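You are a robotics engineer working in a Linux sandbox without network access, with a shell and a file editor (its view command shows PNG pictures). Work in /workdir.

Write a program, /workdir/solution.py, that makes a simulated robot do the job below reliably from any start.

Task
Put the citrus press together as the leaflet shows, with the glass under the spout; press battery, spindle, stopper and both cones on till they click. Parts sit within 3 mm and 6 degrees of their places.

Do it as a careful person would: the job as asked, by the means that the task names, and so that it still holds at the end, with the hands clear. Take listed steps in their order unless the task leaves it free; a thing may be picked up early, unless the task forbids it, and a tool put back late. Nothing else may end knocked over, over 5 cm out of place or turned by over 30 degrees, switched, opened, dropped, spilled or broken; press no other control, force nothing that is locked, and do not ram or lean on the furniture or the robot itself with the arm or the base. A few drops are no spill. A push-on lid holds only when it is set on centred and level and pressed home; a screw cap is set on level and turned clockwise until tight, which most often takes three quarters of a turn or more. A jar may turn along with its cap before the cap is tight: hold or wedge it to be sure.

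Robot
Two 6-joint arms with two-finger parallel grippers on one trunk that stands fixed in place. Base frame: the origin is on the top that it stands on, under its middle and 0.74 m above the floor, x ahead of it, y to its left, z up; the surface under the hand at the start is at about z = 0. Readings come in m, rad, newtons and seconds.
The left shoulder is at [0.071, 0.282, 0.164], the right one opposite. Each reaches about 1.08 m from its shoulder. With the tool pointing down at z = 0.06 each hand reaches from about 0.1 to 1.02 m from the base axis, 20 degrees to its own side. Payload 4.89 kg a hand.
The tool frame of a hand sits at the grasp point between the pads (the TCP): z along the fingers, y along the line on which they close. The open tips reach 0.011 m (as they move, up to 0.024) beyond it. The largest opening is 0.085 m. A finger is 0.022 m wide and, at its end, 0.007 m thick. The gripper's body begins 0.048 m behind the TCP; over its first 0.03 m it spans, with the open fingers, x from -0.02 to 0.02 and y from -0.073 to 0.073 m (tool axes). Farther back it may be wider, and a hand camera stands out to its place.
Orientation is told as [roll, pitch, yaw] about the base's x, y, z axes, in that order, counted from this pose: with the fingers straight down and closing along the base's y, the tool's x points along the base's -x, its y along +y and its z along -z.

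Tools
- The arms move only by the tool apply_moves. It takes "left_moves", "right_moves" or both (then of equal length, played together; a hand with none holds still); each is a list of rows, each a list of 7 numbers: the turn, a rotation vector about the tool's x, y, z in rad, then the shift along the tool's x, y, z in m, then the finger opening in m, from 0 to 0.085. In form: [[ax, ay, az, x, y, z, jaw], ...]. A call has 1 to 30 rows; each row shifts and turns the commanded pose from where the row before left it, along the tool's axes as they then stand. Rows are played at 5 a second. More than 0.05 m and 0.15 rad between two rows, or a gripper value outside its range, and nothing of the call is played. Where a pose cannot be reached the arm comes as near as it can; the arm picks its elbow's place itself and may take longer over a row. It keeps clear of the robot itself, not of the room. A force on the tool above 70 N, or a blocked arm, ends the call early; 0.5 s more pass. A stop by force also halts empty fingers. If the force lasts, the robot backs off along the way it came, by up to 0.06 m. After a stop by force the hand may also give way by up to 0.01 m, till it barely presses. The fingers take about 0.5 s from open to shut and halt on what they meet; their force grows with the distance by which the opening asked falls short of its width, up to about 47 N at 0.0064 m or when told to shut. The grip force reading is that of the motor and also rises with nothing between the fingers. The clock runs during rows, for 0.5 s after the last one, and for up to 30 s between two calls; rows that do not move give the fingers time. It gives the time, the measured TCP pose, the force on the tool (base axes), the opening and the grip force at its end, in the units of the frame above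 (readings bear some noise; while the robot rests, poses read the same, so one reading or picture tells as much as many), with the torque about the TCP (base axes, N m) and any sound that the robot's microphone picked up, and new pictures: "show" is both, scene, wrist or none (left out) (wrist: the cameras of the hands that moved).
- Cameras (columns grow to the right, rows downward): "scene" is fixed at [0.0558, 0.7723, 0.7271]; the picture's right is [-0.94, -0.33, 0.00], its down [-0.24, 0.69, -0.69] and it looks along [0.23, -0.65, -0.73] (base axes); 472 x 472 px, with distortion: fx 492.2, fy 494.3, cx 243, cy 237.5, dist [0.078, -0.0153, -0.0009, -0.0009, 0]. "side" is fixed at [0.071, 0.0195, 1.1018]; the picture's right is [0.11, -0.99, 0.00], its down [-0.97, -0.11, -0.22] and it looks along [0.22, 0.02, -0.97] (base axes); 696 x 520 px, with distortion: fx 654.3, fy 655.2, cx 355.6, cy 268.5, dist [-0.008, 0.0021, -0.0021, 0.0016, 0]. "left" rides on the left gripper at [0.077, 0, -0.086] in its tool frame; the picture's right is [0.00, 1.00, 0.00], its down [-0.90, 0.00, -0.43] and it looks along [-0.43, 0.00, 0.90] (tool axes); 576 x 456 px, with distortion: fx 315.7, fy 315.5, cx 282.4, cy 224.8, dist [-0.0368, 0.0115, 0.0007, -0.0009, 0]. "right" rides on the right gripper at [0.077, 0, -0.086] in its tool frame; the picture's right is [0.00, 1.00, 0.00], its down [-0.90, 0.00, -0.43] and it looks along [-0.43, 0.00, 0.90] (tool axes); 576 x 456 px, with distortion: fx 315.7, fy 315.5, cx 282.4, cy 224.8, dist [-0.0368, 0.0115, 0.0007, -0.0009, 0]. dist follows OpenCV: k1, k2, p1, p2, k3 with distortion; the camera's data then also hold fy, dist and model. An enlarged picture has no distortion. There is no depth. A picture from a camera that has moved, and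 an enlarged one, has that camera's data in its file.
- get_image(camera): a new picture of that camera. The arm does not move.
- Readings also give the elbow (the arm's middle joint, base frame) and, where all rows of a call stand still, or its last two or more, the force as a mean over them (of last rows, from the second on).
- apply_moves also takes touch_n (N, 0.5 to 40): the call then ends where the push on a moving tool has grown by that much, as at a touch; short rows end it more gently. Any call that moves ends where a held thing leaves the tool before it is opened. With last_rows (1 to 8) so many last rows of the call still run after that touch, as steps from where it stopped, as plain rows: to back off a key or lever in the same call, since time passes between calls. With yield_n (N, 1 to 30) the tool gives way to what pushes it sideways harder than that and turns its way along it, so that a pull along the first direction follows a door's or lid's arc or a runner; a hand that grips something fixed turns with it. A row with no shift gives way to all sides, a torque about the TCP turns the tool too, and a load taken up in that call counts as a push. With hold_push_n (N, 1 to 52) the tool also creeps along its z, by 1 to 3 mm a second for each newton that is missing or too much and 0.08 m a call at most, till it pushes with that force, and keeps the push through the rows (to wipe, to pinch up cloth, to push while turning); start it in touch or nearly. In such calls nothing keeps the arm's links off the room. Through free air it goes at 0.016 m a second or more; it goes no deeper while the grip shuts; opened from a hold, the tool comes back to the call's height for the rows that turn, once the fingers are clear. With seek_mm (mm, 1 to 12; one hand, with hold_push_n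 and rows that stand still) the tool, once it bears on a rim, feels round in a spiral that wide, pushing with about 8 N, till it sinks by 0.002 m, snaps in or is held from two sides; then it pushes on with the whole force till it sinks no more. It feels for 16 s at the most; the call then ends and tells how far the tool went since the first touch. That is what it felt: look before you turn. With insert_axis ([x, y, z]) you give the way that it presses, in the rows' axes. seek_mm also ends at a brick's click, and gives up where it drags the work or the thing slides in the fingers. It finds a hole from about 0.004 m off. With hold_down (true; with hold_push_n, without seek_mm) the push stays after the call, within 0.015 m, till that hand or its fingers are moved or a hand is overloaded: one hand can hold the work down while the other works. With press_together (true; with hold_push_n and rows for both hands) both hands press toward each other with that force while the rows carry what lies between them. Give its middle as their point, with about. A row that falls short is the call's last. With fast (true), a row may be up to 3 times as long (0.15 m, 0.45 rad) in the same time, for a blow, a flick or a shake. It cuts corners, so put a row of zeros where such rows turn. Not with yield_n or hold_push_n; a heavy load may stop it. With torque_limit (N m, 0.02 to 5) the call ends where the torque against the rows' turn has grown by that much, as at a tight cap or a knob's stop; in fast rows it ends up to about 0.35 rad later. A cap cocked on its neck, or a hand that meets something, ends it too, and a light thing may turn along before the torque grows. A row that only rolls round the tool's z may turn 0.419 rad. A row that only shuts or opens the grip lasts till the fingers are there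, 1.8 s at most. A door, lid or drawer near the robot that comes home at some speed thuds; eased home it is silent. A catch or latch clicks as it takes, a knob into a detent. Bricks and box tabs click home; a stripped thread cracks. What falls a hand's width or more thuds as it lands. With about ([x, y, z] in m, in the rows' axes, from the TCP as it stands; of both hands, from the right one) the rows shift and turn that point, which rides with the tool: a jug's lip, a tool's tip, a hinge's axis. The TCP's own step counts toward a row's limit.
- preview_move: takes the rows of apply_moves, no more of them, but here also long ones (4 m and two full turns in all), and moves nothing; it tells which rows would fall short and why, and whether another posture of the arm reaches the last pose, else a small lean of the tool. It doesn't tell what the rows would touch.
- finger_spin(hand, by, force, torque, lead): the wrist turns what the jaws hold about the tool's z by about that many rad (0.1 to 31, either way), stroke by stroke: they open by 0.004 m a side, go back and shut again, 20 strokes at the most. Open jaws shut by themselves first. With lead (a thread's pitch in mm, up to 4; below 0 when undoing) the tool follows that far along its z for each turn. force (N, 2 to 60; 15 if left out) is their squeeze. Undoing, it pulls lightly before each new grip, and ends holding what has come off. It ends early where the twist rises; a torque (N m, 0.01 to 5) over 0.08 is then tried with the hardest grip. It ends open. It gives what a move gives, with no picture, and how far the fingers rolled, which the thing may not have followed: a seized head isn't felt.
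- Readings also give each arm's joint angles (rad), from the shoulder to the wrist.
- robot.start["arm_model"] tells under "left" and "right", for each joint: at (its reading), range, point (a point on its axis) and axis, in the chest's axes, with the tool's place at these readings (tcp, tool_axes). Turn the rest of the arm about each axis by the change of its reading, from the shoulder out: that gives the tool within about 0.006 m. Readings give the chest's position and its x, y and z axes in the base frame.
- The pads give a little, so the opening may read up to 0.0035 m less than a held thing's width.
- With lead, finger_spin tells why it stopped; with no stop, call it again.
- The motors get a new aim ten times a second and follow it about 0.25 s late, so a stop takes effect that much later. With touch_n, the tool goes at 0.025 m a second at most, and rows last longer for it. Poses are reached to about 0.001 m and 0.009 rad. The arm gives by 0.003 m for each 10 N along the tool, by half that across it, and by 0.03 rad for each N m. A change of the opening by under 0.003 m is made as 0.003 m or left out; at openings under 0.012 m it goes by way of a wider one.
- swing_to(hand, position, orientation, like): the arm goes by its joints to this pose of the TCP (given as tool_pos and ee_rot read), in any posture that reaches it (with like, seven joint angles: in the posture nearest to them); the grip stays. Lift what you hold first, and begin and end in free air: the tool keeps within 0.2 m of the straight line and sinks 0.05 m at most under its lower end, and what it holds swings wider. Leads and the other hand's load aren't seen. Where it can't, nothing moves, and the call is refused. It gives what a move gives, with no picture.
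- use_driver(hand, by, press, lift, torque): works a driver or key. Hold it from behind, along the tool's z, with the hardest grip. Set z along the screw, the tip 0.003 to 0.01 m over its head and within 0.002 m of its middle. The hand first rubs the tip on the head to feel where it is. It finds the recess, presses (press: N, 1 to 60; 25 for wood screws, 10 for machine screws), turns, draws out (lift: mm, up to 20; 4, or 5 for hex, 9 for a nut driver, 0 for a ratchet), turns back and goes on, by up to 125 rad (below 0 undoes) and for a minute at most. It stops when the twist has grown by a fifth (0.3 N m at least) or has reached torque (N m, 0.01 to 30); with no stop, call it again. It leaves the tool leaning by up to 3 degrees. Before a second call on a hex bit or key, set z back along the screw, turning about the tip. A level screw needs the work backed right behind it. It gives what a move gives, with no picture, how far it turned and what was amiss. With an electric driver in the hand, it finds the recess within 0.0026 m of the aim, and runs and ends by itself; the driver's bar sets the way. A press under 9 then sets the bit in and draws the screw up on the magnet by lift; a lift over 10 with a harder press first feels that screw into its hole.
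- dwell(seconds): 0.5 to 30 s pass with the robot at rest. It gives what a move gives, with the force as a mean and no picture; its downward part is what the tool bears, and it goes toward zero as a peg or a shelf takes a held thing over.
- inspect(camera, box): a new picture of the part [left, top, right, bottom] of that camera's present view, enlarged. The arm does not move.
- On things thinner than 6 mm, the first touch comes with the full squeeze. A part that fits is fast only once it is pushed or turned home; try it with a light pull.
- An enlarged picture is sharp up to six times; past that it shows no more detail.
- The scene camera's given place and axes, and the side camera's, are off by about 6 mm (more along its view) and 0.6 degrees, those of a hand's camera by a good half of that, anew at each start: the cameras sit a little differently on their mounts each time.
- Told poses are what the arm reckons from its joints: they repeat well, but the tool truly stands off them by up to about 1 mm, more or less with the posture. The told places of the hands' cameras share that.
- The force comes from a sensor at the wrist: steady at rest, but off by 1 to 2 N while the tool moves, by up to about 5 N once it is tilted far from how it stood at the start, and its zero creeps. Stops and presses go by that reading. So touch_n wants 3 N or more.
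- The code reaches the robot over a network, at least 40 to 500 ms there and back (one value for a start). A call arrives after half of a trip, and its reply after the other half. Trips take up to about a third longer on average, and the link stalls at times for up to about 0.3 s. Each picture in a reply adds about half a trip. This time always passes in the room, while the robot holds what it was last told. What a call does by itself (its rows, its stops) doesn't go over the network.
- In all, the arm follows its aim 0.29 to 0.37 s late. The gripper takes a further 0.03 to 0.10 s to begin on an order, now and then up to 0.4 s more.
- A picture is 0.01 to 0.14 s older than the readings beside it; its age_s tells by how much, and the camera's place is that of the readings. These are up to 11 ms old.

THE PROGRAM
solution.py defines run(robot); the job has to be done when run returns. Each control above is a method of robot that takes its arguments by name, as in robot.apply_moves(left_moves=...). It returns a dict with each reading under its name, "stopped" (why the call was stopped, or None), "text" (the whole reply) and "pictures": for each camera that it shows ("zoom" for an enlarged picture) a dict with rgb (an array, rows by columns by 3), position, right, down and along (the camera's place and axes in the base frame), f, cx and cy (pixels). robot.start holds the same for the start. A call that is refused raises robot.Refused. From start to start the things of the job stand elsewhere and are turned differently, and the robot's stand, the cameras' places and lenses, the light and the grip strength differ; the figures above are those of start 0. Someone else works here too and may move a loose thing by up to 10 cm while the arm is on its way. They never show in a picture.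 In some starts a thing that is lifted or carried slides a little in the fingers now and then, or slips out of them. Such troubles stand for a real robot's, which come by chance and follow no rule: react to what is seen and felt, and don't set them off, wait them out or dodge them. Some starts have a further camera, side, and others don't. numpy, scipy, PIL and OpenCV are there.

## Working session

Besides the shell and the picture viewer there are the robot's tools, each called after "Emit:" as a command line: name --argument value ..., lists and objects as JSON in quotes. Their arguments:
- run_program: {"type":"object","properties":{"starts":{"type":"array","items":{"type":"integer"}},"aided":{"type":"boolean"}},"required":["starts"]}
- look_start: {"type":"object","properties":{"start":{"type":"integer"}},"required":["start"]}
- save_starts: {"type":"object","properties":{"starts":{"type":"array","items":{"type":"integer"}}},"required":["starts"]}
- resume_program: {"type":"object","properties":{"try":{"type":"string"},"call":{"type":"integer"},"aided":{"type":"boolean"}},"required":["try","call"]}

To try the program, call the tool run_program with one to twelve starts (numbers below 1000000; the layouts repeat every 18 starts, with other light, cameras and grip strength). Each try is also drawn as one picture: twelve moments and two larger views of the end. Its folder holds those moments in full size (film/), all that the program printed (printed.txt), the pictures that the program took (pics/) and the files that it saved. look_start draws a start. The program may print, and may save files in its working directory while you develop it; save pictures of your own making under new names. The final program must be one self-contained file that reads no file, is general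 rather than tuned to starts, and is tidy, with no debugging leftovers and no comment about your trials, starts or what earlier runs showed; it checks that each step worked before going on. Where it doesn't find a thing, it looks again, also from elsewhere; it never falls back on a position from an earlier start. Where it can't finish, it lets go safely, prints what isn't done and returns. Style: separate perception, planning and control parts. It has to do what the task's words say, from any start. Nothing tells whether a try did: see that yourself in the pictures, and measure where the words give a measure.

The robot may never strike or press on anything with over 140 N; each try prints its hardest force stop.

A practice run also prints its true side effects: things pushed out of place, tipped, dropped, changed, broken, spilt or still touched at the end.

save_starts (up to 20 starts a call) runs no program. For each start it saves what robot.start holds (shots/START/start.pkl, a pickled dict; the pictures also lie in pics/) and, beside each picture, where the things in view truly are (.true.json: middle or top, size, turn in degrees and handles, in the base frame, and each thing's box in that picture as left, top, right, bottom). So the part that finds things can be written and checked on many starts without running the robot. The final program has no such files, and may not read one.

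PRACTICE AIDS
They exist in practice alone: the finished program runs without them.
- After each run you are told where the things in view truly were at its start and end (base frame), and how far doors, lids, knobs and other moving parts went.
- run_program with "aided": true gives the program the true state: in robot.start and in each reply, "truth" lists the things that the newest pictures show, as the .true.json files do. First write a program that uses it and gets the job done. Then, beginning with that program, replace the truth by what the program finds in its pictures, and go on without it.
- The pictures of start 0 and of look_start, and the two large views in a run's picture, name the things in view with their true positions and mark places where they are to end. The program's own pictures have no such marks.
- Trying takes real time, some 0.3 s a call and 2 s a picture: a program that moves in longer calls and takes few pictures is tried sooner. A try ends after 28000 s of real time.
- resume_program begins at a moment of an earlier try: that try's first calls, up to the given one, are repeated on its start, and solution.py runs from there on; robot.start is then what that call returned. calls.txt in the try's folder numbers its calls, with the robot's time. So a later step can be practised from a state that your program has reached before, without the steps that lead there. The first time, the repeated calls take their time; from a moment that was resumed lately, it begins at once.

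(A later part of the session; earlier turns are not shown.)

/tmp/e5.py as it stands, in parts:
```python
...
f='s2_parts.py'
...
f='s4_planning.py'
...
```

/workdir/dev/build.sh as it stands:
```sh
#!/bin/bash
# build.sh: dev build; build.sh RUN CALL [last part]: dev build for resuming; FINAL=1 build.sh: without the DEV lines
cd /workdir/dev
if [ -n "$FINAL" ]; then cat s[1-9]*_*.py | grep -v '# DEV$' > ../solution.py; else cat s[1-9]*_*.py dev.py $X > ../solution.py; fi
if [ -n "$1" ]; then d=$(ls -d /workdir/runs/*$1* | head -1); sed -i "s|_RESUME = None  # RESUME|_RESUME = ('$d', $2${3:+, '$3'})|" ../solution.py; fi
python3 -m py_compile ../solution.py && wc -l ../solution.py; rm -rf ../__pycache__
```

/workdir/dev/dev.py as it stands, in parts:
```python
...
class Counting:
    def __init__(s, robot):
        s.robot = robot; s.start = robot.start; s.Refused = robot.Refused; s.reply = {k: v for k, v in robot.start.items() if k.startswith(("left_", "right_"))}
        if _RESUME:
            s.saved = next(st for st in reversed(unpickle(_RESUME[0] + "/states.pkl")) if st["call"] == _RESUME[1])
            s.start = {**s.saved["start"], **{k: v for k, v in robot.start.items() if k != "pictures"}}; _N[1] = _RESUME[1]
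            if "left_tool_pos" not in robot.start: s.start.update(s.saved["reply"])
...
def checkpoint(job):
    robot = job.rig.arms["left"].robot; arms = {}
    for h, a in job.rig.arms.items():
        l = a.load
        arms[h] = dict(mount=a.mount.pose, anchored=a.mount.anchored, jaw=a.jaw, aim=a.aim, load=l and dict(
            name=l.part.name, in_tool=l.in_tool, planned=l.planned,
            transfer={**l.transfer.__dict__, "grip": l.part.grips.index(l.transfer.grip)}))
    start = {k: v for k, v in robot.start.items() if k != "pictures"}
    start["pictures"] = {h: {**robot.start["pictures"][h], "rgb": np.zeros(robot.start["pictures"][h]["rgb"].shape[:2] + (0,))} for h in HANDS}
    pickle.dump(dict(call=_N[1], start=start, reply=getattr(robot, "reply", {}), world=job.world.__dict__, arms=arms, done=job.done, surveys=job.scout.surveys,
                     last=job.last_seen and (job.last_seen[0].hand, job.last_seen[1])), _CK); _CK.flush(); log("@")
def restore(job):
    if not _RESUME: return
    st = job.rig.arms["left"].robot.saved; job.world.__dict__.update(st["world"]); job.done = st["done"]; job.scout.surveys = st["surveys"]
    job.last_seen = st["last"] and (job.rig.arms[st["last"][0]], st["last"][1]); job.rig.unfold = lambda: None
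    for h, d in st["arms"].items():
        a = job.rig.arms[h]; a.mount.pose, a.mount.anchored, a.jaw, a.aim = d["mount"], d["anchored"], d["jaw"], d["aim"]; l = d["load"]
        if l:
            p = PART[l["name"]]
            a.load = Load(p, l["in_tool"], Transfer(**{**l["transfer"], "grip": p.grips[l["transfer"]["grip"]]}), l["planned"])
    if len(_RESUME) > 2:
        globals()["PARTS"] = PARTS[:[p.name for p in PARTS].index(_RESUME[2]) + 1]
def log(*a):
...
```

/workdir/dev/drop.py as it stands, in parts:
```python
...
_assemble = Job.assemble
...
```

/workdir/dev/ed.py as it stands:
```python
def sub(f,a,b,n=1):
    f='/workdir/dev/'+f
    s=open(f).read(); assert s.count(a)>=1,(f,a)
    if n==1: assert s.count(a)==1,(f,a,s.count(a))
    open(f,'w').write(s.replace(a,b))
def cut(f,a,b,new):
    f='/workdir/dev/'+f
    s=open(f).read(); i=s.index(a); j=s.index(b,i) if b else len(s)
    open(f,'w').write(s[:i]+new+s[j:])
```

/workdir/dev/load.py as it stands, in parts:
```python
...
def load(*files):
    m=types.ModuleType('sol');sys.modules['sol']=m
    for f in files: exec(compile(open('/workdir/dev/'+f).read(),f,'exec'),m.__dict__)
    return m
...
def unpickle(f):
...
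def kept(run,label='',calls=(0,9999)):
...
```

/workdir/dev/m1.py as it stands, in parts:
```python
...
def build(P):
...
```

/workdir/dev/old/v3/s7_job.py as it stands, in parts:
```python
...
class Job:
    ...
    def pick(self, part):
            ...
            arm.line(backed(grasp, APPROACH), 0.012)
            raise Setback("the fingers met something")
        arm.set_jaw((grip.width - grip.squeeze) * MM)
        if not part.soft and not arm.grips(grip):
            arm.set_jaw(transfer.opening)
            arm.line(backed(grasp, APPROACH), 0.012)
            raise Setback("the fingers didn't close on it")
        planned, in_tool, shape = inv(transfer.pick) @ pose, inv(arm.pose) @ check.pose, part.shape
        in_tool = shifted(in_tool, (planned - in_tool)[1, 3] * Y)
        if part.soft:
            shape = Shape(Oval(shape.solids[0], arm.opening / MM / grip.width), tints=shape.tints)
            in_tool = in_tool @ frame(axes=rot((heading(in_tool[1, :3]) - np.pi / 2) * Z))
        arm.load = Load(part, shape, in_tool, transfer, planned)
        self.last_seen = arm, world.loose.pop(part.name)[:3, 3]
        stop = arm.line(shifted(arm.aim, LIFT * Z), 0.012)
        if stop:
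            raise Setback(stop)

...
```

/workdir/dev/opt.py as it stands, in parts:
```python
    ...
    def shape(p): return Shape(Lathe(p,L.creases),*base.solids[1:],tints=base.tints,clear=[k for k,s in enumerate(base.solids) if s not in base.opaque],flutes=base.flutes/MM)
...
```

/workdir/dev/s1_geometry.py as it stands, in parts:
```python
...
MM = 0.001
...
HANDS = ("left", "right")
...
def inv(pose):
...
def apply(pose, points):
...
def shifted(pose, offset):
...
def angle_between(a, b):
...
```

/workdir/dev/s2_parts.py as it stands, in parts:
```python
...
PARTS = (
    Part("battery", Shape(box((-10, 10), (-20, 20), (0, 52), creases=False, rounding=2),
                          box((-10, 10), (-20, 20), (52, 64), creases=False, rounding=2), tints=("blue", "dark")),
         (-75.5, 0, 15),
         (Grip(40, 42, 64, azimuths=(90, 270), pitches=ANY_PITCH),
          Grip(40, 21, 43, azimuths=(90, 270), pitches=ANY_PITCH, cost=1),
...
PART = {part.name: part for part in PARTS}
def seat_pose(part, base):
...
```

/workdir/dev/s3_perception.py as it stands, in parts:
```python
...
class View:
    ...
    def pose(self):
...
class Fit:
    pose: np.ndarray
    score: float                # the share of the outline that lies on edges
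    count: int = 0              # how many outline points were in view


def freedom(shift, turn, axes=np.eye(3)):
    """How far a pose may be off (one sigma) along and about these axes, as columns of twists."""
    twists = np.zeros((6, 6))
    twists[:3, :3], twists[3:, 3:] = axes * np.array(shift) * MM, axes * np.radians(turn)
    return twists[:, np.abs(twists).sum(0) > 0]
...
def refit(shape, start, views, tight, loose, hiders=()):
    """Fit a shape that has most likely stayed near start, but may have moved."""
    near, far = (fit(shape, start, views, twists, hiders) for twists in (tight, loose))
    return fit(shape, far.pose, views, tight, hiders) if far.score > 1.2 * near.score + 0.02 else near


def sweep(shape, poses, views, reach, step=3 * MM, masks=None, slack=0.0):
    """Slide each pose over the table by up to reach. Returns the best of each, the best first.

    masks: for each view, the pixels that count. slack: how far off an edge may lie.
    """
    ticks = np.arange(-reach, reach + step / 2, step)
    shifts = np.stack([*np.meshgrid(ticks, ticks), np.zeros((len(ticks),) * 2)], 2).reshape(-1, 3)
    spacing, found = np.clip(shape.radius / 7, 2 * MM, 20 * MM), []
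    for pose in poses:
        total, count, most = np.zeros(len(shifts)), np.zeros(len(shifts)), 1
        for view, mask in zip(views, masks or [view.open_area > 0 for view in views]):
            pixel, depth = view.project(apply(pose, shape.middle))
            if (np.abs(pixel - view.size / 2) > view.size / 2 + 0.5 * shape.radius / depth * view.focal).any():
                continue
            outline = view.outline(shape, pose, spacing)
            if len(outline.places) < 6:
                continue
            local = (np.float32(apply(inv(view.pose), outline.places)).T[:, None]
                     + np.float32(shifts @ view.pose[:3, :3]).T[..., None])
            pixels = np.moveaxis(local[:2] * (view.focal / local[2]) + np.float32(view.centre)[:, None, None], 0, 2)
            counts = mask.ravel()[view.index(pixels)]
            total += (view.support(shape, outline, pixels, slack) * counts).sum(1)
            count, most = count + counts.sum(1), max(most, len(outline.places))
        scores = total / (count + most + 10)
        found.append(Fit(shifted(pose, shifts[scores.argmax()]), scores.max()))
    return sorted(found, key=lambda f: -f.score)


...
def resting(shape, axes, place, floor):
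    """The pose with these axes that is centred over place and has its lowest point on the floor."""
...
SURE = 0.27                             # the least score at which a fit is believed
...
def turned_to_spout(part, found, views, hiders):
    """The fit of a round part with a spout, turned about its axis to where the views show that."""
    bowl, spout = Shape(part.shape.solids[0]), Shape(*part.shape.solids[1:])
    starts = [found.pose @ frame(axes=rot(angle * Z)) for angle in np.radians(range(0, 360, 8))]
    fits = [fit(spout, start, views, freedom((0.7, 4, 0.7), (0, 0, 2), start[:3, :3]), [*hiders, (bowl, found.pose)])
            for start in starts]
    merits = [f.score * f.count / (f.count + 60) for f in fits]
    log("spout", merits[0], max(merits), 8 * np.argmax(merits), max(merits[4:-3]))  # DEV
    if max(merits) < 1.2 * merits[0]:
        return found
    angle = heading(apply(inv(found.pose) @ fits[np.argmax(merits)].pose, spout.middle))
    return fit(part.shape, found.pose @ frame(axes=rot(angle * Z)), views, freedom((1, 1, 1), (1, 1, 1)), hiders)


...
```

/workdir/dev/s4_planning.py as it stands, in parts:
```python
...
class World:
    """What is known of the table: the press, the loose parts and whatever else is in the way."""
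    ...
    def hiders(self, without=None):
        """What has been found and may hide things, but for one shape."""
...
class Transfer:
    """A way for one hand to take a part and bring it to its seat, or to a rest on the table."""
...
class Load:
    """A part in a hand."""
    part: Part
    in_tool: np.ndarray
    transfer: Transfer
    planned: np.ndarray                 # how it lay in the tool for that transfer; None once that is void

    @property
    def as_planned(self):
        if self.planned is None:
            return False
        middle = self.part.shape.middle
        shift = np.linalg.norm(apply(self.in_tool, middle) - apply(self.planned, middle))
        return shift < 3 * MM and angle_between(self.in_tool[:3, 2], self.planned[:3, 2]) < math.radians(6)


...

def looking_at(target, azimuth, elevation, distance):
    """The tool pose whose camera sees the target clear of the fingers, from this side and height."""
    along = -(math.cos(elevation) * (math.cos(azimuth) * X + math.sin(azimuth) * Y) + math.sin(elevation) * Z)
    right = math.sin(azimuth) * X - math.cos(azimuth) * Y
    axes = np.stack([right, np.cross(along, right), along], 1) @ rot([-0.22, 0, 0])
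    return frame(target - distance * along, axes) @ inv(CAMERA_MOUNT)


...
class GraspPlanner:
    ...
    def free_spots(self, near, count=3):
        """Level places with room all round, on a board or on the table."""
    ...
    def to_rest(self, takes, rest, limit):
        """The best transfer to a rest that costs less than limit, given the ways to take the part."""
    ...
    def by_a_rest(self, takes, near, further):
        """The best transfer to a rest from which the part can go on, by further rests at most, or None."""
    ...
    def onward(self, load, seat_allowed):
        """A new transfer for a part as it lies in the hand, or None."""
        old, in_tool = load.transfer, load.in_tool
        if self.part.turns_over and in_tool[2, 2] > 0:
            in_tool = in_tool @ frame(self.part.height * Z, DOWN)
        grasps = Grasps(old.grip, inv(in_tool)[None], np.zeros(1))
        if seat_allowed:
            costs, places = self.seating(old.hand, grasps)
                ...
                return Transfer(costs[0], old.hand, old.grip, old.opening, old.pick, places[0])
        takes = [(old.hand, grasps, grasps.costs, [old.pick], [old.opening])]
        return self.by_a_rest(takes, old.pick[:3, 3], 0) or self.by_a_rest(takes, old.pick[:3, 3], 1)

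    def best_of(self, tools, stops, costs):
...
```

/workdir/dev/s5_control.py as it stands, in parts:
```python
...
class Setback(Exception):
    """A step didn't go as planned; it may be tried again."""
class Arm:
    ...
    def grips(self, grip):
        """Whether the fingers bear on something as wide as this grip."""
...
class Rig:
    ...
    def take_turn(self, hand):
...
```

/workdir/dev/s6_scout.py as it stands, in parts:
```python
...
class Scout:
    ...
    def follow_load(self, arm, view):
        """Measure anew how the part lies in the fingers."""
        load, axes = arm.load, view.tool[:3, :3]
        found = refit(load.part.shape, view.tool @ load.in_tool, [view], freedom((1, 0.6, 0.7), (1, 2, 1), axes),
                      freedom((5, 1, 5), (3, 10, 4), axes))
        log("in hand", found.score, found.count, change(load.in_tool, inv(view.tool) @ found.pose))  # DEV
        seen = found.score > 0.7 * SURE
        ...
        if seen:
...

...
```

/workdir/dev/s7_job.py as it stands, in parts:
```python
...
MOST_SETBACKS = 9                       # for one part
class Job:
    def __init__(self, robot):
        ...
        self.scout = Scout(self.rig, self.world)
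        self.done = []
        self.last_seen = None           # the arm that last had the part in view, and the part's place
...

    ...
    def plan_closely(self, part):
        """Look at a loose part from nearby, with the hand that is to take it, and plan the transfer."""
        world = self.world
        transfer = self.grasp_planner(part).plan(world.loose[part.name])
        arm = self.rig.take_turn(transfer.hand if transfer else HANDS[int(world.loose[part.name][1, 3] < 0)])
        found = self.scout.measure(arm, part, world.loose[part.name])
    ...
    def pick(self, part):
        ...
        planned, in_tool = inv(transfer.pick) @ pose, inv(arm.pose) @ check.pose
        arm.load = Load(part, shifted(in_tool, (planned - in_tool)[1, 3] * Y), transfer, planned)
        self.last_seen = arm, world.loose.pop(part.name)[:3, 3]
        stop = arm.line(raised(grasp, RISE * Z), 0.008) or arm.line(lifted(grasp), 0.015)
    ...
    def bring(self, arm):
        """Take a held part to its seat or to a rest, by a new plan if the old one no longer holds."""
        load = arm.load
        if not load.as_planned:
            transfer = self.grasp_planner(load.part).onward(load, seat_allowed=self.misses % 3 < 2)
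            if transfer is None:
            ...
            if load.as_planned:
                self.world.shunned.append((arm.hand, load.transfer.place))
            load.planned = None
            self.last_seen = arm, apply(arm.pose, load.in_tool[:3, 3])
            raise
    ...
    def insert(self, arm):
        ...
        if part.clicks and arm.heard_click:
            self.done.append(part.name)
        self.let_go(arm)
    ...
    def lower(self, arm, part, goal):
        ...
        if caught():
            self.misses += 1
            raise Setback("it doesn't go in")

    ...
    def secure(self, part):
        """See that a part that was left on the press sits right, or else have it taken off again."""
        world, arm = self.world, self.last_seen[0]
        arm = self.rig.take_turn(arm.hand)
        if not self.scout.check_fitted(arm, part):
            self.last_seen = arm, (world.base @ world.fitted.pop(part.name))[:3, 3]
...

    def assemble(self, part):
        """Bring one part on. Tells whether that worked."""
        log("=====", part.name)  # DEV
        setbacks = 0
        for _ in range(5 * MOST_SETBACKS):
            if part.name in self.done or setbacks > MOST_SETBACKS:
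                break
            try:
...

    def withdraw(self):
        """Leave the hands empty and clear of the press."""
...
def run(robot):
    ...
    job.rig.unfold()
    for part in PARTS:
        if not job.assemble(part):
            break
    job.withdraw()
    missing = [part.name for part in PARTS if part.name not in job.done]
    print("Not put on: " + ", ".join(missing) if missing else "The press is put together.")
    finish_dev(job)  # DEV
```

```bash
cd /workdir && cat > /tmp/e.py <<'EOF'
import sys; sys.path.insert(0,'/workdir/dev')
from ed import *
sub('s3_perception.py','''    count: int = 0              # how many outline points were in view
''','''    count: int = 0              # how many outline points were in view

    @property
    def merit(self):
        """The score, lowered where little of the outline was in view."""
        return self.score * self.count / (self.count + 60)
''')
sub('s3_perception.py','''if far.score > 1.2 * near.score + 0.02 else near''','''if far.merit > 1.2 * near.merit + 0.015 else near''')
sub('s3_perception.py','''    merits = [f.score * f.count / (f.count + 60) for f in fits]''','''    merits = [f.merit for f in fits]''')
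sub('s3_perception.py','''def sweep(shape, poses''','''def find_held(shape, guesses, view, hiders):
    """How a shape lies between the pads: as in one of these poses in the tool, or slid and swung from there."""
    axes = view.tool[:3, :3]
    fits = [refit(shape, view.tool @ guess, [view], freedom((1, 0.6, 0.7), (1, 2, 1), axes),
                  freedom((5, 1, 5), (3, 10, 4), axes), hiders) for guess in guesses]
    return max(fits, key=lambda f: f.merit)


def sweep(shape, poses''')
sub('s6_scout.py','''        load, axes = arm.load, view.tool[:3, :3]
        found = refit(load.part.shape, view.tool @ load.in_tool, [view], freedom((1, 0.6, 0.7), (1, 2, 1), axes),
                      freedom((5, 1, 5), (3, 10, 4), axes))
''','''        load = arm.load
        found = find_held(load.part.shape, [load.in_tool, load.grasped], view, self.world.hiders())
''')
sub('s4_planning.py','''    part: Part
    in_tool: np.ndarray
    transfer: Transfer
    planned: np.ndarray                 # how it lay in the tool for that transfer; None once that is void
''','''    part: Part
    transfer: Transfer
    in_tool: np.ndarray                 # how it lies in the tool now
    grasped: np.ndarray                 # how it lay when it was taken
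    planned: np.ndarray                 # how it was to lie for the transfer; None once that is void
''')
sub('s7_job.py','''        arm.load = Load(part, shifted(in_tool, (planned - in_tool)[1, 3] * Y), transfer, planned)
''','''        in_tool = shifted(in_tool, (planned - in_tool)[1, 3] * Y)
        arm.load = Load(part, transfer, in_tool, in_tool, planned)
''')
sub('dev.py','''a.load = Load(p, l["in_tool"], Transfer(**{**l["transfer"], "grip": p.grips[l["transfer"]["grip"]]}), l["planned"])''','''a.load = Load(p, Transfer(**{**l["transfer"], "grip": p.grips[l["transfer"]["grip"]]}), l["in_tool"], l.get("grasped", l["in_tool"]), l["planned"])''')
sub('dev.py','''in_tool=l.in_tool, planned''','''in_tool=l.in_tool, grasped=l.grasped, planned''')
sub('s7_job.py','''                self.world.shunned.append((arm.hand, load.transfer.place))
''','''                self.world.shunned.append((arm.hand, load.transfer.place))
                self.misses += load.transfer.rest is None
''')
sub('s7_job.py','''            self.misses += 1
            raise Setback("it doesn't go in")''','''            raise Setback("it doesn't go in")''')
EOF
python3 /tmp/e.py
cat > dev/t8.py <<'EOF'
# in-hand regression: new follow_load against the poses kept in runs
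from load import *
for run in sys.argv[1:]:
  for d in sorted(glob.glob(f'/workdir/runs/{run}*')):
    if not os.path.exists(d+'/states.pkl'): continue
    r=os.path.basename(d);S=unpickle(d+'/states.pkl');K=[k for k in kept(r,' h') if k['label'].endswith(('hover','held'))];n=0;grasped=None;out=[]
    for st,nx in zip(S,S[1:]+[dict(call=9999)]):
        L=[a['load'] for a in st['arms'].values() if a['load']]
        if not L: grasped=None;continue
        w=World();w.__dict__.update(st['world']);p=PART[L[0]['name']]
        if grasped is None: grasped=cur=L[0]['in_tool']
        for k in K:
            if st['call']<k['call']<=nx['call']:
                v=k['views'][0];f=find_held(p.shape,[cur,grasped],v,w.hiders());old=inv(v.tool)@k['things'][-1][1];new=inv(v.tool)@f.pose;n+=1
                if f.score>0.7*SURE: cur=new
                def dd(a,b): return np.linalg.norm(apply(a,p.shape.middle)-apply(b,p.shape.middle))/MM,np.degrees(angle_between(a[:3,2],b[:3,2]))
                a,b=dd(old,new),dd(grasped,new)
                if a[0]>1 or a[1]>2 or b[0]>3 or b[1]>6 or f.score<0.25: out.append('%d %s %.2f/%d old%.1f/%.0f gr%.1f/%.0f'%(k['call'],p.name[:5],f.score,f.count,*a,*b))
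    print(r,n,' | '.join(out),flush=True)
EOF
(dev/r t8.py 031 028 > /tmp/a.txt 2>&1 & dev/r t8.py 026 029 > /tmp/b.txt 2>&1; wait); cat /tmp/a.txt /tmp/b.txt
```

```text
031_start84 24 
031_start85 29 257 seal  0.63/76 old0.0/0 gr1.8/7 | 285 seal  0.62/67 old0.0/0 gr2.2/10 | 313 seal  0.48/73 old0.0/0 gr6.4/16 | 341 seal  0.13/111 old2.4/13 gr2.4/13 | 344 seal  0.08/93 old0.4/1 gr0.4/1
031_start86 24 87 batte 0.80/78 old0.0/0 gr3.2/0
031_start87 25 
031_start88 12 84 batte 0.51/45 old7.9/19 gr0.6/0 | 89 batte 0.74/67 old8.3/20 gr0.6/0 | 95 batte 0.71/67 old10.0/24 gr0.7/0 | 101 batte 0.71/67 old10.1/24 gr0.7/0 | 107 batte 0.67/66 old10.0/24 gr0.6/0 | 113 batte 0.70/65 old9.8/23 gr0.3/1 | 119 batte 0.65/66 old9.8/23 gr0.5/1 | 125 batte 0.66/65 old9.7/23 gr0.4/1 | 131 batte 0.65/66 old9.7/23 gr0.5/1 | 137 batte 0.64/66 old9.7/23 gr0.6/1
031_start89 23 
028_start66 25 
028_start67 13 
028_start68 22 330 seal  0.66/66 old0.0/0 gr2.1/9
028_start69 32 
026_start60 23 
026_start61 24 
026_start62 23 
026_start63 25 
026_start64 23 
026_start65 4 
029_start70 23 
029_start71 23 
029_start72 25 61 batte 0.14/68 old1.5/2 gr1.5/2 | 82 batte 0.22/70 old0.0/0 gr0.6/0
029_start73 23 
029_start75 24 
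029_start77 23 
```

```bash
cd /workdir && cat > /tmp/e.py <<'EOF'
import sys; sys.path.insert(0,'/workdir/dev')
from ed import *
sub('s4_planning.py','''        takes = [(old.hand, grasps, grasps.costs, [old.pick], [old.opening])]
        return self.by_a_rest(takes, old.pick[:3, 3], 0) or self.by_a_rest(takes, old.pick[:3, 3], 1)
''','''        takes, near = [(old.hand, grasps, grasps.costs, [old.pick], [old.opening])], old.pick[:3, 3]
        return (self.by_a_rest(takes, near, 0) or self.by_a_rest(takes, near, 1)
                or self.into_the_open(takes, old.pick @ in_tool))

    def into_the_open(self, takes, pose):
        """A transfer that leaves the part on a free spot at the slant it has in this pose, or None."""
        for rise, spot in product((0, 3 * MM), self.free_spots(pose[:3, 3])):
            transfer = self.to_rest(takes, resting(self.part.shape, pose[:3, :3], spot, spot[2] + rise), np.inf)
            if transfer:
                return transfer
        return None
''')
sub('s4_planning.py','''def looking_at(''','''def nearer_hand(pose):
    return HANDS[int(pose[1, 3] < 0)]


def looking_at(''')
sub('s7_job.py','''HANDS[int(world.loose[part.name][1, 3] < 0)])''','''nearer_hand(world.loose[part.name]))''')
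sub('s7_job.py','''        world, arm = self.world, self.last_seen[0]
        arm = self.rig.take_turn(arm.hand)
''','''        world = self.world
        arm = self.rig.take_turn(self.last_seen[0].hand if self.last_seen else nearer_hand(seat_pose(part, world.base)))
''')
sub('s7_job.py','self.done = []','self.done = set()')
sub('s7_job.py','self.done.append(','self.done.add(',0)
sub('dev.py','job.done = st["done"]','job.done = set(st["done"])')
sub('s7_job.py','''    def assemble(self, part):
        """Bring one part on. Tells whether that worked."""
        log("=====", part.name)  # DEV
        setbacks = 0
        for _ in range(5 * MOST_SETBACKS):
            if part.name in self.done or setbacks > MOST_SETBACKS:
''','''    def assemble(self, part, most_setbacks=MOST_SETBACKS):
        """Bring one part on, or make sure of it anew if it is on. Tells whether that worked."""
        if part.name in self.done and part.name != "glass":  # DEV
            return True  # DEV
        log("=====", part.name)  # DEV
        self.done.discard(part.name)
        setbacks = 0
        for _ in range(5 * MOST_SETBACKS):
            if part.name in self.done or setbacks > most_setbacks:
''')
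sub('s7_job.py','''    def withdraw(self):''','''    def assemble_all(self):
        """Bring the parts on in order, as far as that works.

        The glass stands free, so it is seen to again before the spout overhangs it, and checked at the end.
        """
        glass = PART["glass"]
        for part in PARTS:
            if (part.name == "collector" and not self.assemble(glass)) or not self.assemble(part):
                return
        if len(PARTS) < 11:  # DEV
            return  # DEV
        self.assemble(glass, most_setbacks=0)

    def withdraw(self):''')
sub('s7_job.py','''    for part in PARTS:
        if not job.assemble(part):
            break
    job.withdraw()''','''    job.assemble_all()
    job.withdraw()''')
sub('s7_job.py','"Not put on: "','"Not in place: "')
sub('drop.py','def assemble(self, part):\n    if not _assemble(self, part):','def assemble(self, part, most_setbacks=5):\n    if not _assemble(self, part, most_setbacks):')
EOF
python3 /tmp/e.py; grep -n '@' runs/031_start87/log.txt | sed -n '18,30p' | tr '\n' ' '; awk '$1>=238 && $1<=262' runs/031_start85/log.txt | grep '@'
```

```text
86: 214   447 @ 90: 220   458 @ 94: 228   494 @ 98: 241   529 @ 105: 251   545 @ 110: 267   575 @ 117: 288   610 @ 121: 295   623 @ 126: 309   654 @ 133: 320   676 @ 138: 326   684 @ 143: 339   708 @ 149: 349   721 @  238   500 @
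 254   532 @
 259   538 @
```

```bash
cd /workdir && cat > /tmp/e.py <<'EOF'
import sys; sys.path.insert(0,'/workdir/dev')
from ed import *
sub('dev.py','''        if _RESUME:
            s.saved = next(''','''        global _RESUME
        if _RESUME:
            def off(r):
                st = next(st for st in reversed(unpickle(r[0] + "/states.pkl")) if st["call"] == r[1])
                return sum(np.abs(np.array(st["reply"][k]) - robot.start[k]).sum() for k in ("left_joint angles", "right_joint angles")) if "left_tool_pos" in robot.start else (0 if st.get("blind", r[-1] == "?") else 1)
            _RESUME = min(_RESUME, key=off); print("resuming", _RESUME)
            s.saved = next(''')
sub('dev.py','''    if len(_RESUME) > 2:
''','''    if _RESUME[2]:
''')
open('/workdir/dev/build.sh','w').write('''#!/bin/bash
# build.sh: dev build; build.sh RUN:CALL:[last part][:?] ...: dev build for resuming (? marks the one whose call is a picture); FINAL=1 build.sh: without the DEV lines
cd /workdir/dev
if [ -n "$FINAL" ]; then cat s[1-9]*_*.py | grep -v '# DEV$' > ../solution.py; else cat s[1-9]*_*.py dev.py $X > ../solution.py; fi
if [ -n "$1" ]; then L=""; for a in "$@"; do IFS=: read r c p q <<< "$a"; d=$(ls -d /workdir/runs/*$r* | head -1); L="$L('$d', $c, '$p', '$q'), "; done; sed -i "s|_RESUME = None  # RESUME|_RESUME = [$L]|" ../solution.py; fi
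python3 -m py_compile ../solution.py && wc -l ../solution.py; rm -rf ../__pycache__
''')
EOF
python3 /tmp/e.py; dev/build.sh 031_start88:78:battery "031_start87:220:collector:?" "031_start85:259:seal ring"; grep -n "^_KEPT" solution.py
```

```text
2563 ../solution.py
2492:_KEPT = open("kept.pkl", "wb"); _CK = open("states.pkl", "wb"); _RESUME = [('/workdir/runs/031_start88', 78, 'battery', ''), ('/workdir/runs/031_start87', 220, 'collector', '?'), ('/workdir/runs/031_start85', 259, 'seal ring', ''), ]
```

Emit:
resume_program --try "031_start88" --call 78

```text
start 88: the program ran to its end; ended at 183 s after 13 calls; force stops 0; side effects: none; picture: runs/032_start88/film.png
truly, at the start (base frame, m): citrus press base middle [0.321, -0.064, 0.053], turned 173.0 degrees; drip dish middle [0.239, -0.425, 0.015], turned -35.0 degrees; juice glass middle [0.455, -0.463, 0.044], turned -7.0 degrees; seal ring middle [0.251, 0.312, 0.013], turned 11.0 degrees; juice collector middle [0.379, 0.151, 0.025], turned -178.0 degrees; pulp sieve middle [0.43, 0.291, 0.022], turned -178.0 degrees; dust cover middle [0.404, -0.281, 0.039], turned -92.0 degrees; battery middle [0.343, -0.452, 0.018], turned -125.0 degrees; drive spindle middle [0.35, 0.07, 0.016], turned 146.0 degrees; spout stopper middle [0.236, 0.13, 0.02], turned -117.0 degrees; small cone middle [0.299, -0.237, 0.027], turned 133.0 degrees; large cone middle [0.364, -0.381, 0.032], turned -92.0 degrees; citrus press leaflet middle [0.593, -0.117, 0.133], turned -90.0 degrees; citrus press parts board middle [0.336, 0.205, 0.011], turned -88.0 degrees; citrus press parts board middle [0.339, -0.365, 0.004], turned -92.0 degrees
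truly, at the end (base frame, m): citrus press base middle [0.321, -0.064, 0.053], turned 173.0 degrees; drip dish middle [0.239, -0.425, 0.015], turned -35.0 degrees; juice glass middle [0.455, -0.463, 0.044], turned -7.0 degrees; seal ring middle [0.251, 0.312, 0.013], turned 11.0 degrees; juice collector middle [0.379, 0.151, 0.025], turned -178.0 degrees; pulp sieve middle [0.43, 0.291, 0.022], turned -178.0 degrees; dust cover middle [0.404, -0.281, 0.039], turned -92.0 degrees; battery middle [0.418, -0.076, 0.047], turned -7.0 degrees; drive spindle middle [0.35, 0.07, 0.016], turned 146.0 degrees; spout stopper middle [0.236, 0.13, 0.02], turned -117.0 degrees; small cone middle [0.299, -0.237, 0.027], turned 133.0 degrees; large cone middle [0.319, -0.346, 0.032], turned -92.0 degrees
resuming ('/workdir/runs/031_start88', 78, 'battery', '')
The press is put together.
```

Emit:
resume_program --try "031_start87" --call 220

```text
start 87: the program ran to its end; ended at 743 s after 153 calls; force stops 0; side effects: none; picture: runs/033_start87/film.png
truly, at the start (base frame, m): citrus press base middle [0.309, -0.087, 0.053], turned 94.0 degrees; drip dish middle [0.218, -0.386, 0.015], turned -59.0 degrees; juice glass middle [0.435, -0.485, 0.044], turned 142.0 degrees; seal ring middle [0.212, 0.157, 0.012], turned -112.0 degrees; juice collector middle [0.382, 0.152, 0.025], turned 180.0 degrees; pulp sieve middle [0.344, 0.289, 0.022], turned 92.0 degrees; dust cover middle [0.392, -0.295, 0.039], turned -87.0 degrees; battery middle [0.326, -0.486, 0.018], turned -99.0 degrees; drive spindle middle [0.307, 0.042, 0.008], turned -73.0 degrees; spout stopper middle [0.428, 0.308, 0.02], turned -17.0 degrees; small cone middle [0.214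, -0.289, 0.027], turned 66.0 degrees; large cone middle [0.361, -0.398, 0.032], turned -87.0 degrees; citrus press leaflet middle [0.603, -0.041, 0.133], turned -87.0 degrees; citrus press parts board middle [0.34, 0.207, 0.011], turned -90.0 degrees; citrus press parts board middle [0.335, -0.385, 0.004], turned -87.0 degrees
truly, at the end (base frame, m): citrus press base middle [0.309, -0.087, 0.053], turned 94.0 degrees; drip dish middle [0.302, -0.009, 0.019], turned 64.0 degrees; juice glass middle [0.302, -0.008, 0.051], turned -123.0 degrees; seal ring middle [0.31, -0.108, 0.105], turned -141.0 degrees; juice collector middle [0.309, -0.091, 0.117], turned 95.0 degrees; pulp sieve middle [0.344, 0.289, 0.022], turned 92.0 degrees; dust cover middle [0.392, -0.295, 0.039], turned -87.0 degrees; battery middle [0.316, -0.184, 0.047], turned -86.0 degrees; drive spindle middle [0.31, -0.108, 0.119], turned -149.0 degrees; spout stopper middle [0.428, 0.308, 0.02], turned -17.0 degrees; small cone middle [0.214, -0.289, 0.027], turned 66.0 degrees; large cone middle [0.361, -0.398, 0.032], turned -87.0 degrees
resuming ('/workdir/runs/031_start87', 220, 'collector', '?')
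collector: it sits askew
The press is put together.
```

Emit:
resume_program --try "031_start85" --call 259

```text
start 85: the program ran to its end; ended at 669 s after 63 calls; force stops 0; side effects: none; picture: runs/034_start85/film.png
truly, at the start (base frame, m): citrus press base middle [0.239, -0.085, 0.053], turned -107.0 degrees; drip dish middle [0.299, -0.488, 0.015], turned -111.0 degrees; juice glass middle [0.392, -0.419, 0.044], turned 168.0 degrees; seal ring middle [0.161, 0.253, 0.011], turned 6.0 degrees; juice collector middle [0.335, 0.161, 0.025], turned -179.0 degrees; pulp sieve middle [0.318, 0.32, 0.022], turned -16.0 degrees; dust cover middle [0.339, -0.297, 0.039], turned -90.0 degrees; battery middle [0.191, -0.463, 0.018], turned -148.0 degrees; drive spindle middle [0.22, 0.174, 0.016], turned 169.0 degrees; spout stopper middle [0.128, 0.298, 0.012], turned 102.0 degrees; small cone middle [0.225, -0.305, 0.027], turned 105.0 degrees; large cone middle [0.301, -0.398, 0.032], turned -90.0 degrees; citrus press leaflet middle [0.571, -0.106, 0.133], turned -88.0 degrees; citrus press parts board middle [0.293, 0.215, 0.011], turned -89.0 degrees; citrus press parts board middle [0.276, -0.383, 0.004], turned -90.0 degrees
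truly, at the end (base frame, m): citrus press base middle [0.239, -0.085, 0.053], turned -107.0 degrees; drip dish middle [0.216, -0.159, 0.019], turned -171.0 degrees; juice glass middle [0.215, -0.161, 0.051], turned -124.0 degrees; seal ring middle [0.245, -0.064, 0.105], turned -15.0 degrees; juice collector middle [0.335, 0.161, 0.025], turned -179.0 degrees; pulp sieve middle [0.318, 0.32, 0.022], turned -16.0 degrees; dust cover middle [0.339, -0.297, 0.039], turned -90.0 degrees; battery middle [0.267, 0.008, 0.047], turned 73.0 degrees; drive spindle middle [0.245, -0.065, 0.119], turned -28.0 degrees; spout stopper middle [0.128, 0.298, 0.012], turned 102.0 degrees; small cone middle [0.225, -0.305, 0.027], turned 105.0 degrees; large cone middle [0.301, -0.398, 0.032], turned -90.0 degrees
resuming ('/workdir/runs/031_start85', 259, 'seal ring', '')
The press is put together.
```

```bash
cd /workdir && sed -n '/===== glass/,$p' runs/033_start87/log.txt | grep -v ' @$' | cut -c1-150 | tail -n +2 | head -22; head -12 runs/031_start87/log.txt | cut -c1-120; echo; for d in runs/026* runs/028* runs/029* runs/031*; do sed -n '/===== collector/,/===== stopper/p' $d/log.txt | grep -E "touch at|seek|seated" | head -3 | awk -v d=$(basename $d) '{$1="";$2=""; s=s" |"$0} END {print d, s}' | cut -c1-200; done; grep -E "^ *(3[0-9][0-9]) .*(touch_n': 6}|hold_push)" runs/033_start87/trace.txt | cut -c1-330 | tail -4
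```

```text
 227   468 base 0.53 200 d[-0.   0.1 -0.2] r[0.  0.  0.1]
 227   468 seated 0.60 [100.3   0.5  15.3] tilt 0.2 yaw 0.0
 227   468 ===== spindle
 235   493 close look 0.67 [337.7  36.   12. ] tilt 96.0 yaw -20.5 d[ 0.6 -0.8  0.4] r[ 0.1 -0.  -0.6]
 235   493 plan left 12.2 w10 open 15 tilt 36/60 seat
 239   507 pre-grasp 0.77 d[-0.2  0.2 -0.2] r[-0. -0. -0.]
 246   520 in hand 0.52 43 d[ 0.2 -0.1  0.4] r[0.1 0.5 0.2]
 246   520 base 0.59 12 d[ 0.1 -0.4 -0.7] r[0. 0. 0.]
 249   524 in hand 0.65 31 d[-0.1 -0.3 -0. ] r[ 0.1 -0.1  0.2]
 249   524 base 0.79 36 d[-0.7  0.   0.1] r[ 0.   0.  -0.1]
 251   528 touch at [-0.07  0.   -0.21] force [ 1.7  5.4 -3.9]
 253   531 ===== seal ring
 264   556 settled 0.68 [213.9 157.3   8.4] tilt 23.5 yaw 0.1
 264   556 close look 0.90 [213.9 157.3   8.4] tilt 23.5 yaw 0.1 d[ 0.1 -0.5  0.1] r[0.7 1.3 0.2]
 264   556 plan left 7.7 w7 open 21 tilt 19/42 seat
 268   565 pre-grasp 0.75 d[ 0.1  0.3 -0.2] r[0.  0.  0.2]
 275   575 in hand 0.64 70 d[ 1.2 -0.4 -0.2] r[0.1 0.4 0.1]
 275   575 base 0.57 75 d[-0.4 -0.1 -0.2] r[ 0.   0.  -0.1]
 278   579 in hand 0.72 71 d[ 0.2 -0.1 -0.3] r[0.2 0.5 0.2]
 278   579 base 0.60 146 d[ 0.2  0.  -0.1] r[ 0.  0. -0.]
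 280   584 touch at [-0.49 -0.03 -0.33] force [ 1.3 -0.4 -0.1]
 287   596 base 0.66 157 d[1.1 0.4 1.1] r[0.  0.  0.2]
   4     6 ===== battery
   4     6 @
   9    11 pads 0.91 d[ 2.3 -2.6  0.3] r[ 0. -0.  0.]
  24    34 align 0.68 d[-2.4  2.5 -0.4] r[-0.1  0.1  0.1]
  30    42 pads 0.91 d[-1.4 -3.   3.6] r[-0. -0.  0.]
  45    65 align 0.54 d[ 1.4  3.  -3.6] r[-0.  0. -0.]
  45    65 base 0.57 [ 310.1 -107.8    0.3] tilt 0.0 yaw 94.5
  45    65 small cone 0.70 [ 214.5 -288.3    7.1] tilt 0.0 yaw 0.0
  45    65 large cone 0.78 [ 361.  -398.1    8. ] tilt 0.0 yaw -0.0
  45    65 battery 0.52 [ 318.2 -517.3   18. ] tilt 90.0 yaw 75.3
  45    65 seal ring 0.57 [213.7 157.7   8.3] tilt 24.8 yaw 0.2
  45    65 stopper 0.69 [427.  307.9   9.4] tilt 0.0 yaw -0.0

026_start60  |  touch at [-0.01 0.27 -0.16] force [0.1 0.5 0.8] |  seated 0.80 [ -0.4 -0.3 100.1] tilt 0.1 yaw -0.2
026_start61  |  touch at [0.39 0.76 0.45] force [0.2 0.5 0.4] |  seated 0.77 [ -0.2 -0.2 100.8] tilt 0.2 yaw 0.4
026_start62  |  touch at [ 0.87 -0.16 0.27] force [-0.7 0.3 0.9] |  seated 0.80 [ -0.1 0.6 100.5] tilt 0.1 yaw 0.2
026_start63  |  touch at [0.25 0.37 0.14] force [-0.1 0.4 0.8] |  seated 0.82 [ -0.1 -0.1 100.2] tilt 0.2 yaw -0.3
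026_start64  |  touch at [-0.45 0.1 -0.1 ] force [ 0.3 -0.2 0.1] |  seated 0.77 [ -0.1 -0.5 100. ] tilt 0.2 yaw 0.2
026_start65 
028_start66  |  touch at [ 0.41 0.16 -0.68] force [-0.2 -0.5 1.3] |  seated 0.78 [-0.1 0.1 99.6] tilt 0.3 yaw 0.2
028_start67 
028_start68  |  touch at [-0.01 0.6 5.83] force [0.7 1.3 1.4] |  seek at [-1.41 1.6 5.23] False |  touch at [ 0.08 -0.6 5.82] force [0.1 1.1 0.8]
028_start69  |  touch at [-0.24 -0.54 4.25] force [-0.7 -0.5 0.2] |  seek at [ 0.96 -3.04 -0.25] False |  seated 0.66 [ -0.1 -1. 103.2] tilt 3.1 yaw -1.0
029_start70  |  touch at [0.93 0.44 0.12] force [ 0.3 -0.3 0.6] |  seated 0.82 [ -0.8 -0.9 100.3] tilt 0.1 yaw -0.6
029_start71  |  touch at [ 0.87 -0.48 -0.53] force [ 0.2 -0.3 -0.2] |  seated 0.76 [ 0.1 0.2 100.2] tilt 0.3 yaw 0.4
029_start72  |  touch at [ 0.49 -0.24 0.44] force [ 0.2 -0.9 0.8] |  seated 0.66 [ 0.1 -0.3 99.9] tilt 0.2 yaw -0.2
029_start73  |  touch at [-0.77 0.01 -0.17] force [-0.2 -0.4 1. ] |  seated 0.84 [ 0.3 -0. 100.2] tilt 0.1 yaw 0.6
029_start75  |  touch at [0.3 0.21 0.43] force [-0.2 -1. 0.5] |  seated 0.76 [ -0.4 -0.1 100.4] tilt 0.1 yaw -0.2
029_start77  |  touch at [-0.05 0.22 -0.12] force [0.5 0.2 1. ] |  seated 0.83 [ 0.3 -0. 100. ] tilt 0.2 yaw 0.1
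031_start84  |  touch at [-0.14 -0.06 0.17] force [-0.5 0. 2.7] |  seated 0.72 [ -0.3 0.2 100. ] tilt 0.2 yaw -0.5
031_start85  |  touch at [-0.08 0.27 0.07] force [-0.2 -0.4 1.4] |  seated 0.81 [ -0. -0.5 100.4] tilt 0.2 yaw 0.3
031_start86  |  touch at [ 0.16 0.27 -0.18] force [-1.4 -1. 2.8] |  seated 0.83 [ -0.1 -0.5 100. ] tilt 0.1 yaw 0.3
031_start87  |  touch at [ 0.82 -0.13 3.16] force [-0.5 -0.5 1.5] |  seek at [ 0.92 -2.93 0.56] False |  seated 0.75 [ -1.3 0.7 103.3] tilt 3.0 yaw -0.6
031_start88 
031_start89  |  touch at [ 0.04 -0.07 0.12] force [ 1.4 -0.5 1.8] |  seated 0.80 [ -0.4 -0.3 100.1] tilt 0.2 yaw -0.3
332 right 4 {'touch_n': 6} jaw 0.0 open 3.9 grip 48 pos [ 316.1 -162.   142.3] err [ 0.46 -0.42  2.27] F [-0.5 -1.8  4.4] 
363 right 4 {'touch_n': 6} jaw 0.0 open 3.9 grip 48 pos [ 317.3 -160.7  139.4] err [0.33 0.89 1.63] F [-0.6  0.   3. ] 
```

```bash
cd /workdir && sed -n '/===== collector/,$p' runs/033_start87/log.txt | grep -v ' @$' | cut -c1-150 ; awk '$1>=319 && $1<=336' runs/033_start87/trace.txt | cut -c1-150; python3 dev/vm.py 033_start87 spindle_hover collector_hover collector_seated
```

```text
 310   640 ===== collector
 316   651 spout 0.54 0.54 0 0.08
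 316   651 close look 0.78 [398.4 152.4   9.3] tilt 0.0 yaw -179.9 d[ 1.3 -0.2 -0.1] r[-0.  0.  0.]
 316   651 plan right 0.6 w3 open 20 tilt 0/0 seat
 320   658 pre-grasp 0.81 d[-0.   0.1  0.1] r[ 0. -0. -0.]
 327   670 in hand 0.67 157 d[-0.1 -0.7  1.6] r[0.2 0.  0.7]
 327   670 base 0.54 160 d[-0.1 -0.2 -0.2] r[ 0.  0. -0.]
 330   674 in hand 0.71 150 d[ 0.1 -0.  -0. ] r[0.  0.1 0.1]
 330   674 base 0.53 292 d[-0.1  0.  -0.1] r[0. 0. 0.]
 332   677 touch at [ 0.46 -0.42  1.27] force [-0.5 -1.8  4.4]
 341   691 base 0.56 250 d[-0.3  0.1  0.3] r[ 0.   0.  -0.1]
 341   691 spout 0.41 0.41 0 0.13
 341   691 seated 0.76 [  1.1  -0.5 103.4] tilt 2.9 yaw -0.4
 341   691 SETBACK it sits askew
 347   702 spout 0.51 0.51 0 0.12
 347   702 close look 0.78 [ 311.  -106.6  104. ] tilt 3.2 yaw 91.6 d[ 0.1  0.1 -0.1] r[ 0.3 -0.1 -2.4]
 347   702 plan right 0.5 w3 open 20 tilt 8/8 seat
 351   708 pre-grasp 0.79 d[ 0.3 -0.1  0.1] r[-0.   0.  -0.1]
 358   717 in hand 0.72 154 d[ 0.6 -0.3  0.3] r[-0.2  0.4 -0.3]
 358   717 base 0.60 147 d[ 0.3 -0.2 -0.2] r[0.  0.  0.2]
 361   722 in hand 0.76 148 d[ 0.1 -0.1 -0.2] r[0.1 0.1 0. ]
 361   722 base 0.58 258 d[-0.2 -0.1 -0.1] r[ 0.  0. -0.]
 363   725 touch at [0.33 0.89 0.63] force [-0.6  0.   3. ]
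 372   738 base 0.57 249 d[0.1 0.4 0.2] r[ 0.   0.  -0.2]
 372   738 spout 0.40 0.40 0 0.12
 372   738 seated 0.80 [  0.6  -0.1 100.5] tilt 0.0 yaw 0.3
 373   743 real time 537.40
319 right 2 {} jaw 20.5 open 20.7 grip 0 pos [452.8 152.5  93.4] err [-0.03  0.08  0.2 ] F [-0.6 -0.3  0.6] 
321 right 10 {'touch_n': 6.0} jaw 20.5 open 20.7 grip 0 pos [453.2 152.6  48.6] err [0.4  0.09 0.31] F [-0.7 -0.5  0.9] 
322 right 2 {} jaw 0.0 open 3.9 grip 48 pos [453.2 152.6  48.6] err [0.4  0.09 0.31] F [ 0.  -0.5  1.1] 
323 right 3 {} jaw 0.0 open 3.9 grip 48 pos [453.  152.3  70.6] err [ 0.2  -0.21  0.31] F [-0.6  0.3 -2.1] 
324 right 3 {} jaw 0.0 open 3.9 grip 48 pos [452.9 152.4 115.6] err [ 0.1  -0.11  0.31] F [-0.4 -0.4 -1.2] 
325 right 11 {} jaw 0.0 open 3.9 grip 48 pos [ 315.9 -162.6  203.4] err [ 0.77 -0.58 -1.24] F [-0.1  0.2 -1.6] 
326 right 2 {} jaw 0.0 open 3.9 grip 48 pos [ 316.2 -162.3  203.5] err [ 1.07 -0.28 -1.14] F [ 0.1  0.  -1.5] 
328 right 10 {'touch_n': 6.0} jaw 0.0 open 3.9 grip 48 pos [ 315.9 -161.4  158. ] err [0.25 0.21 0.81] F [-0.3 -0.3 -0.3] 
329 right 2 {} jaw 0.0 open 3.9 grip 48 pos [ 315.9 -161.4  157.7] err [0.25 0.21 0.51] F [-0.4 -0.4 -0.5] 
331 right 2 {'touch_n': 6.0} jaw 0.0 open 3.9 grip 48 pos [ 315.8 -161.7  148.8] err [ 0.16 -0.12 -0.23] F [ 0.2 -0.7 -0.8] 
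332 right 4 {'touch_n': 6} jaw 0.0 open 3.9 grip 48 pos [ 316.1 -162.   142.3] err [ 0.46 -0.42  2.27] F [-0.5 -1.8  4.4] 
333 right 2 {} jaw 13.0 open 12.9 grip 0 pos [ 316.2 -162.2  142.6] err [ 0.56 -0.62  2.57] F [-0.2  0.2  0.2] 
334 right 4 {} jaw 13.0 open 12.9 grip 0 pos [ 315.2 -161.7  185.3] err [-0.37  0.04  0.28] F [ 0.5 -0.8 -0.3] 
335 right 2 {} jaw 13.0 open 12.9 grip 0 pos [ 319.5 -108.1  256.4] err [-0.22 -0.13  0.76] F [-0.2 -0.7 -0.2] 
336 right 2 {} jaw 85.0 open 84.8 grip 0 pos [ 319.4 -108.1  256.2] err [-0.32 -0.13  0.56] F [-0.3 -0.7 -0.1] 
```

View /tmp/m.png

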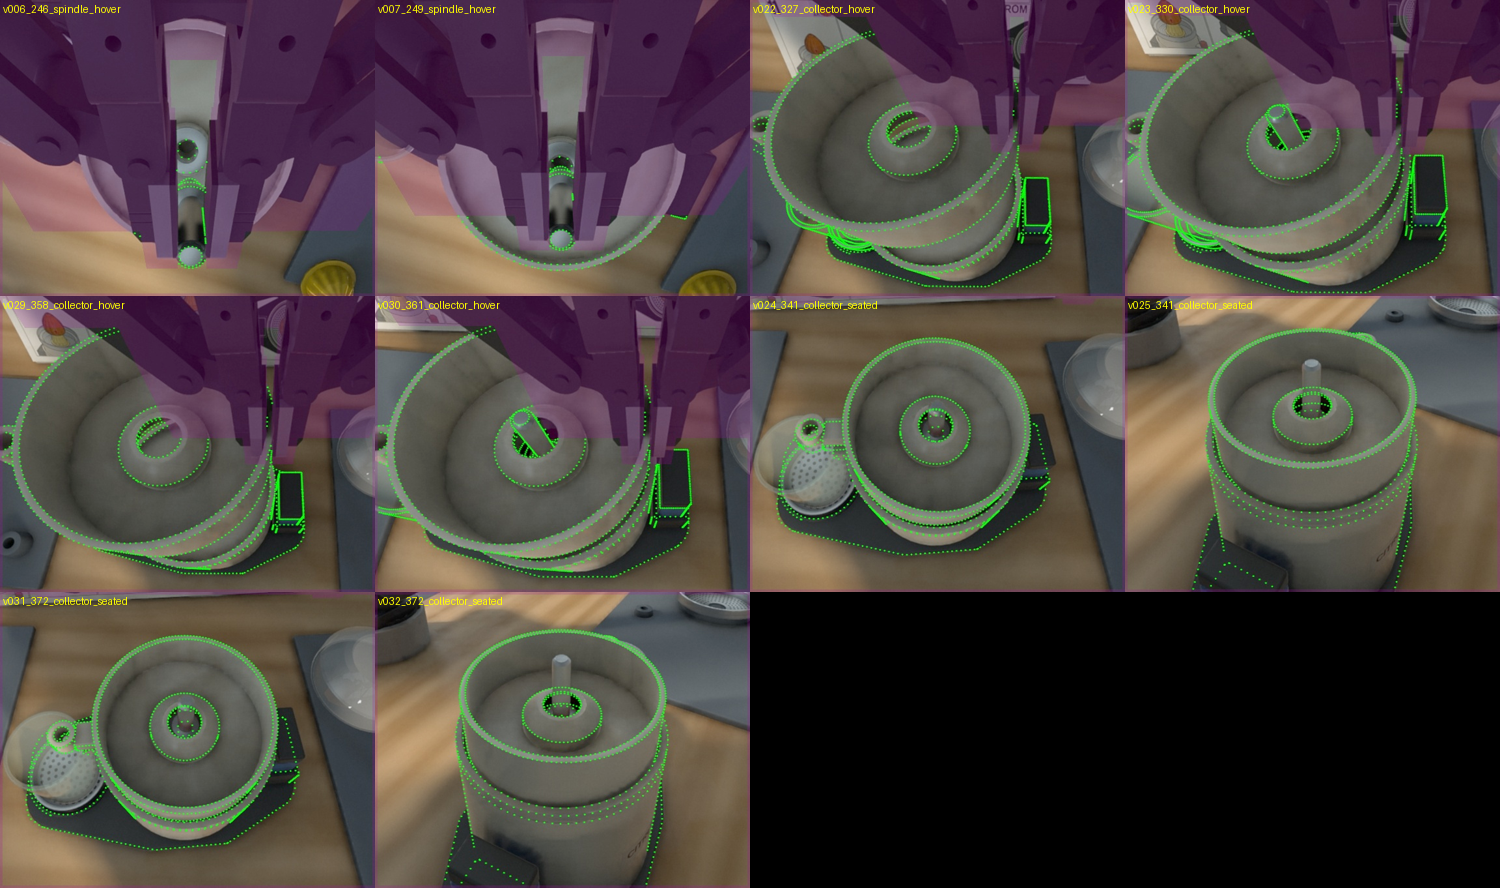

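```bash
cd /workdir && X=drop.py dev/build.sh
```

```text
2587 ../solution.py
```

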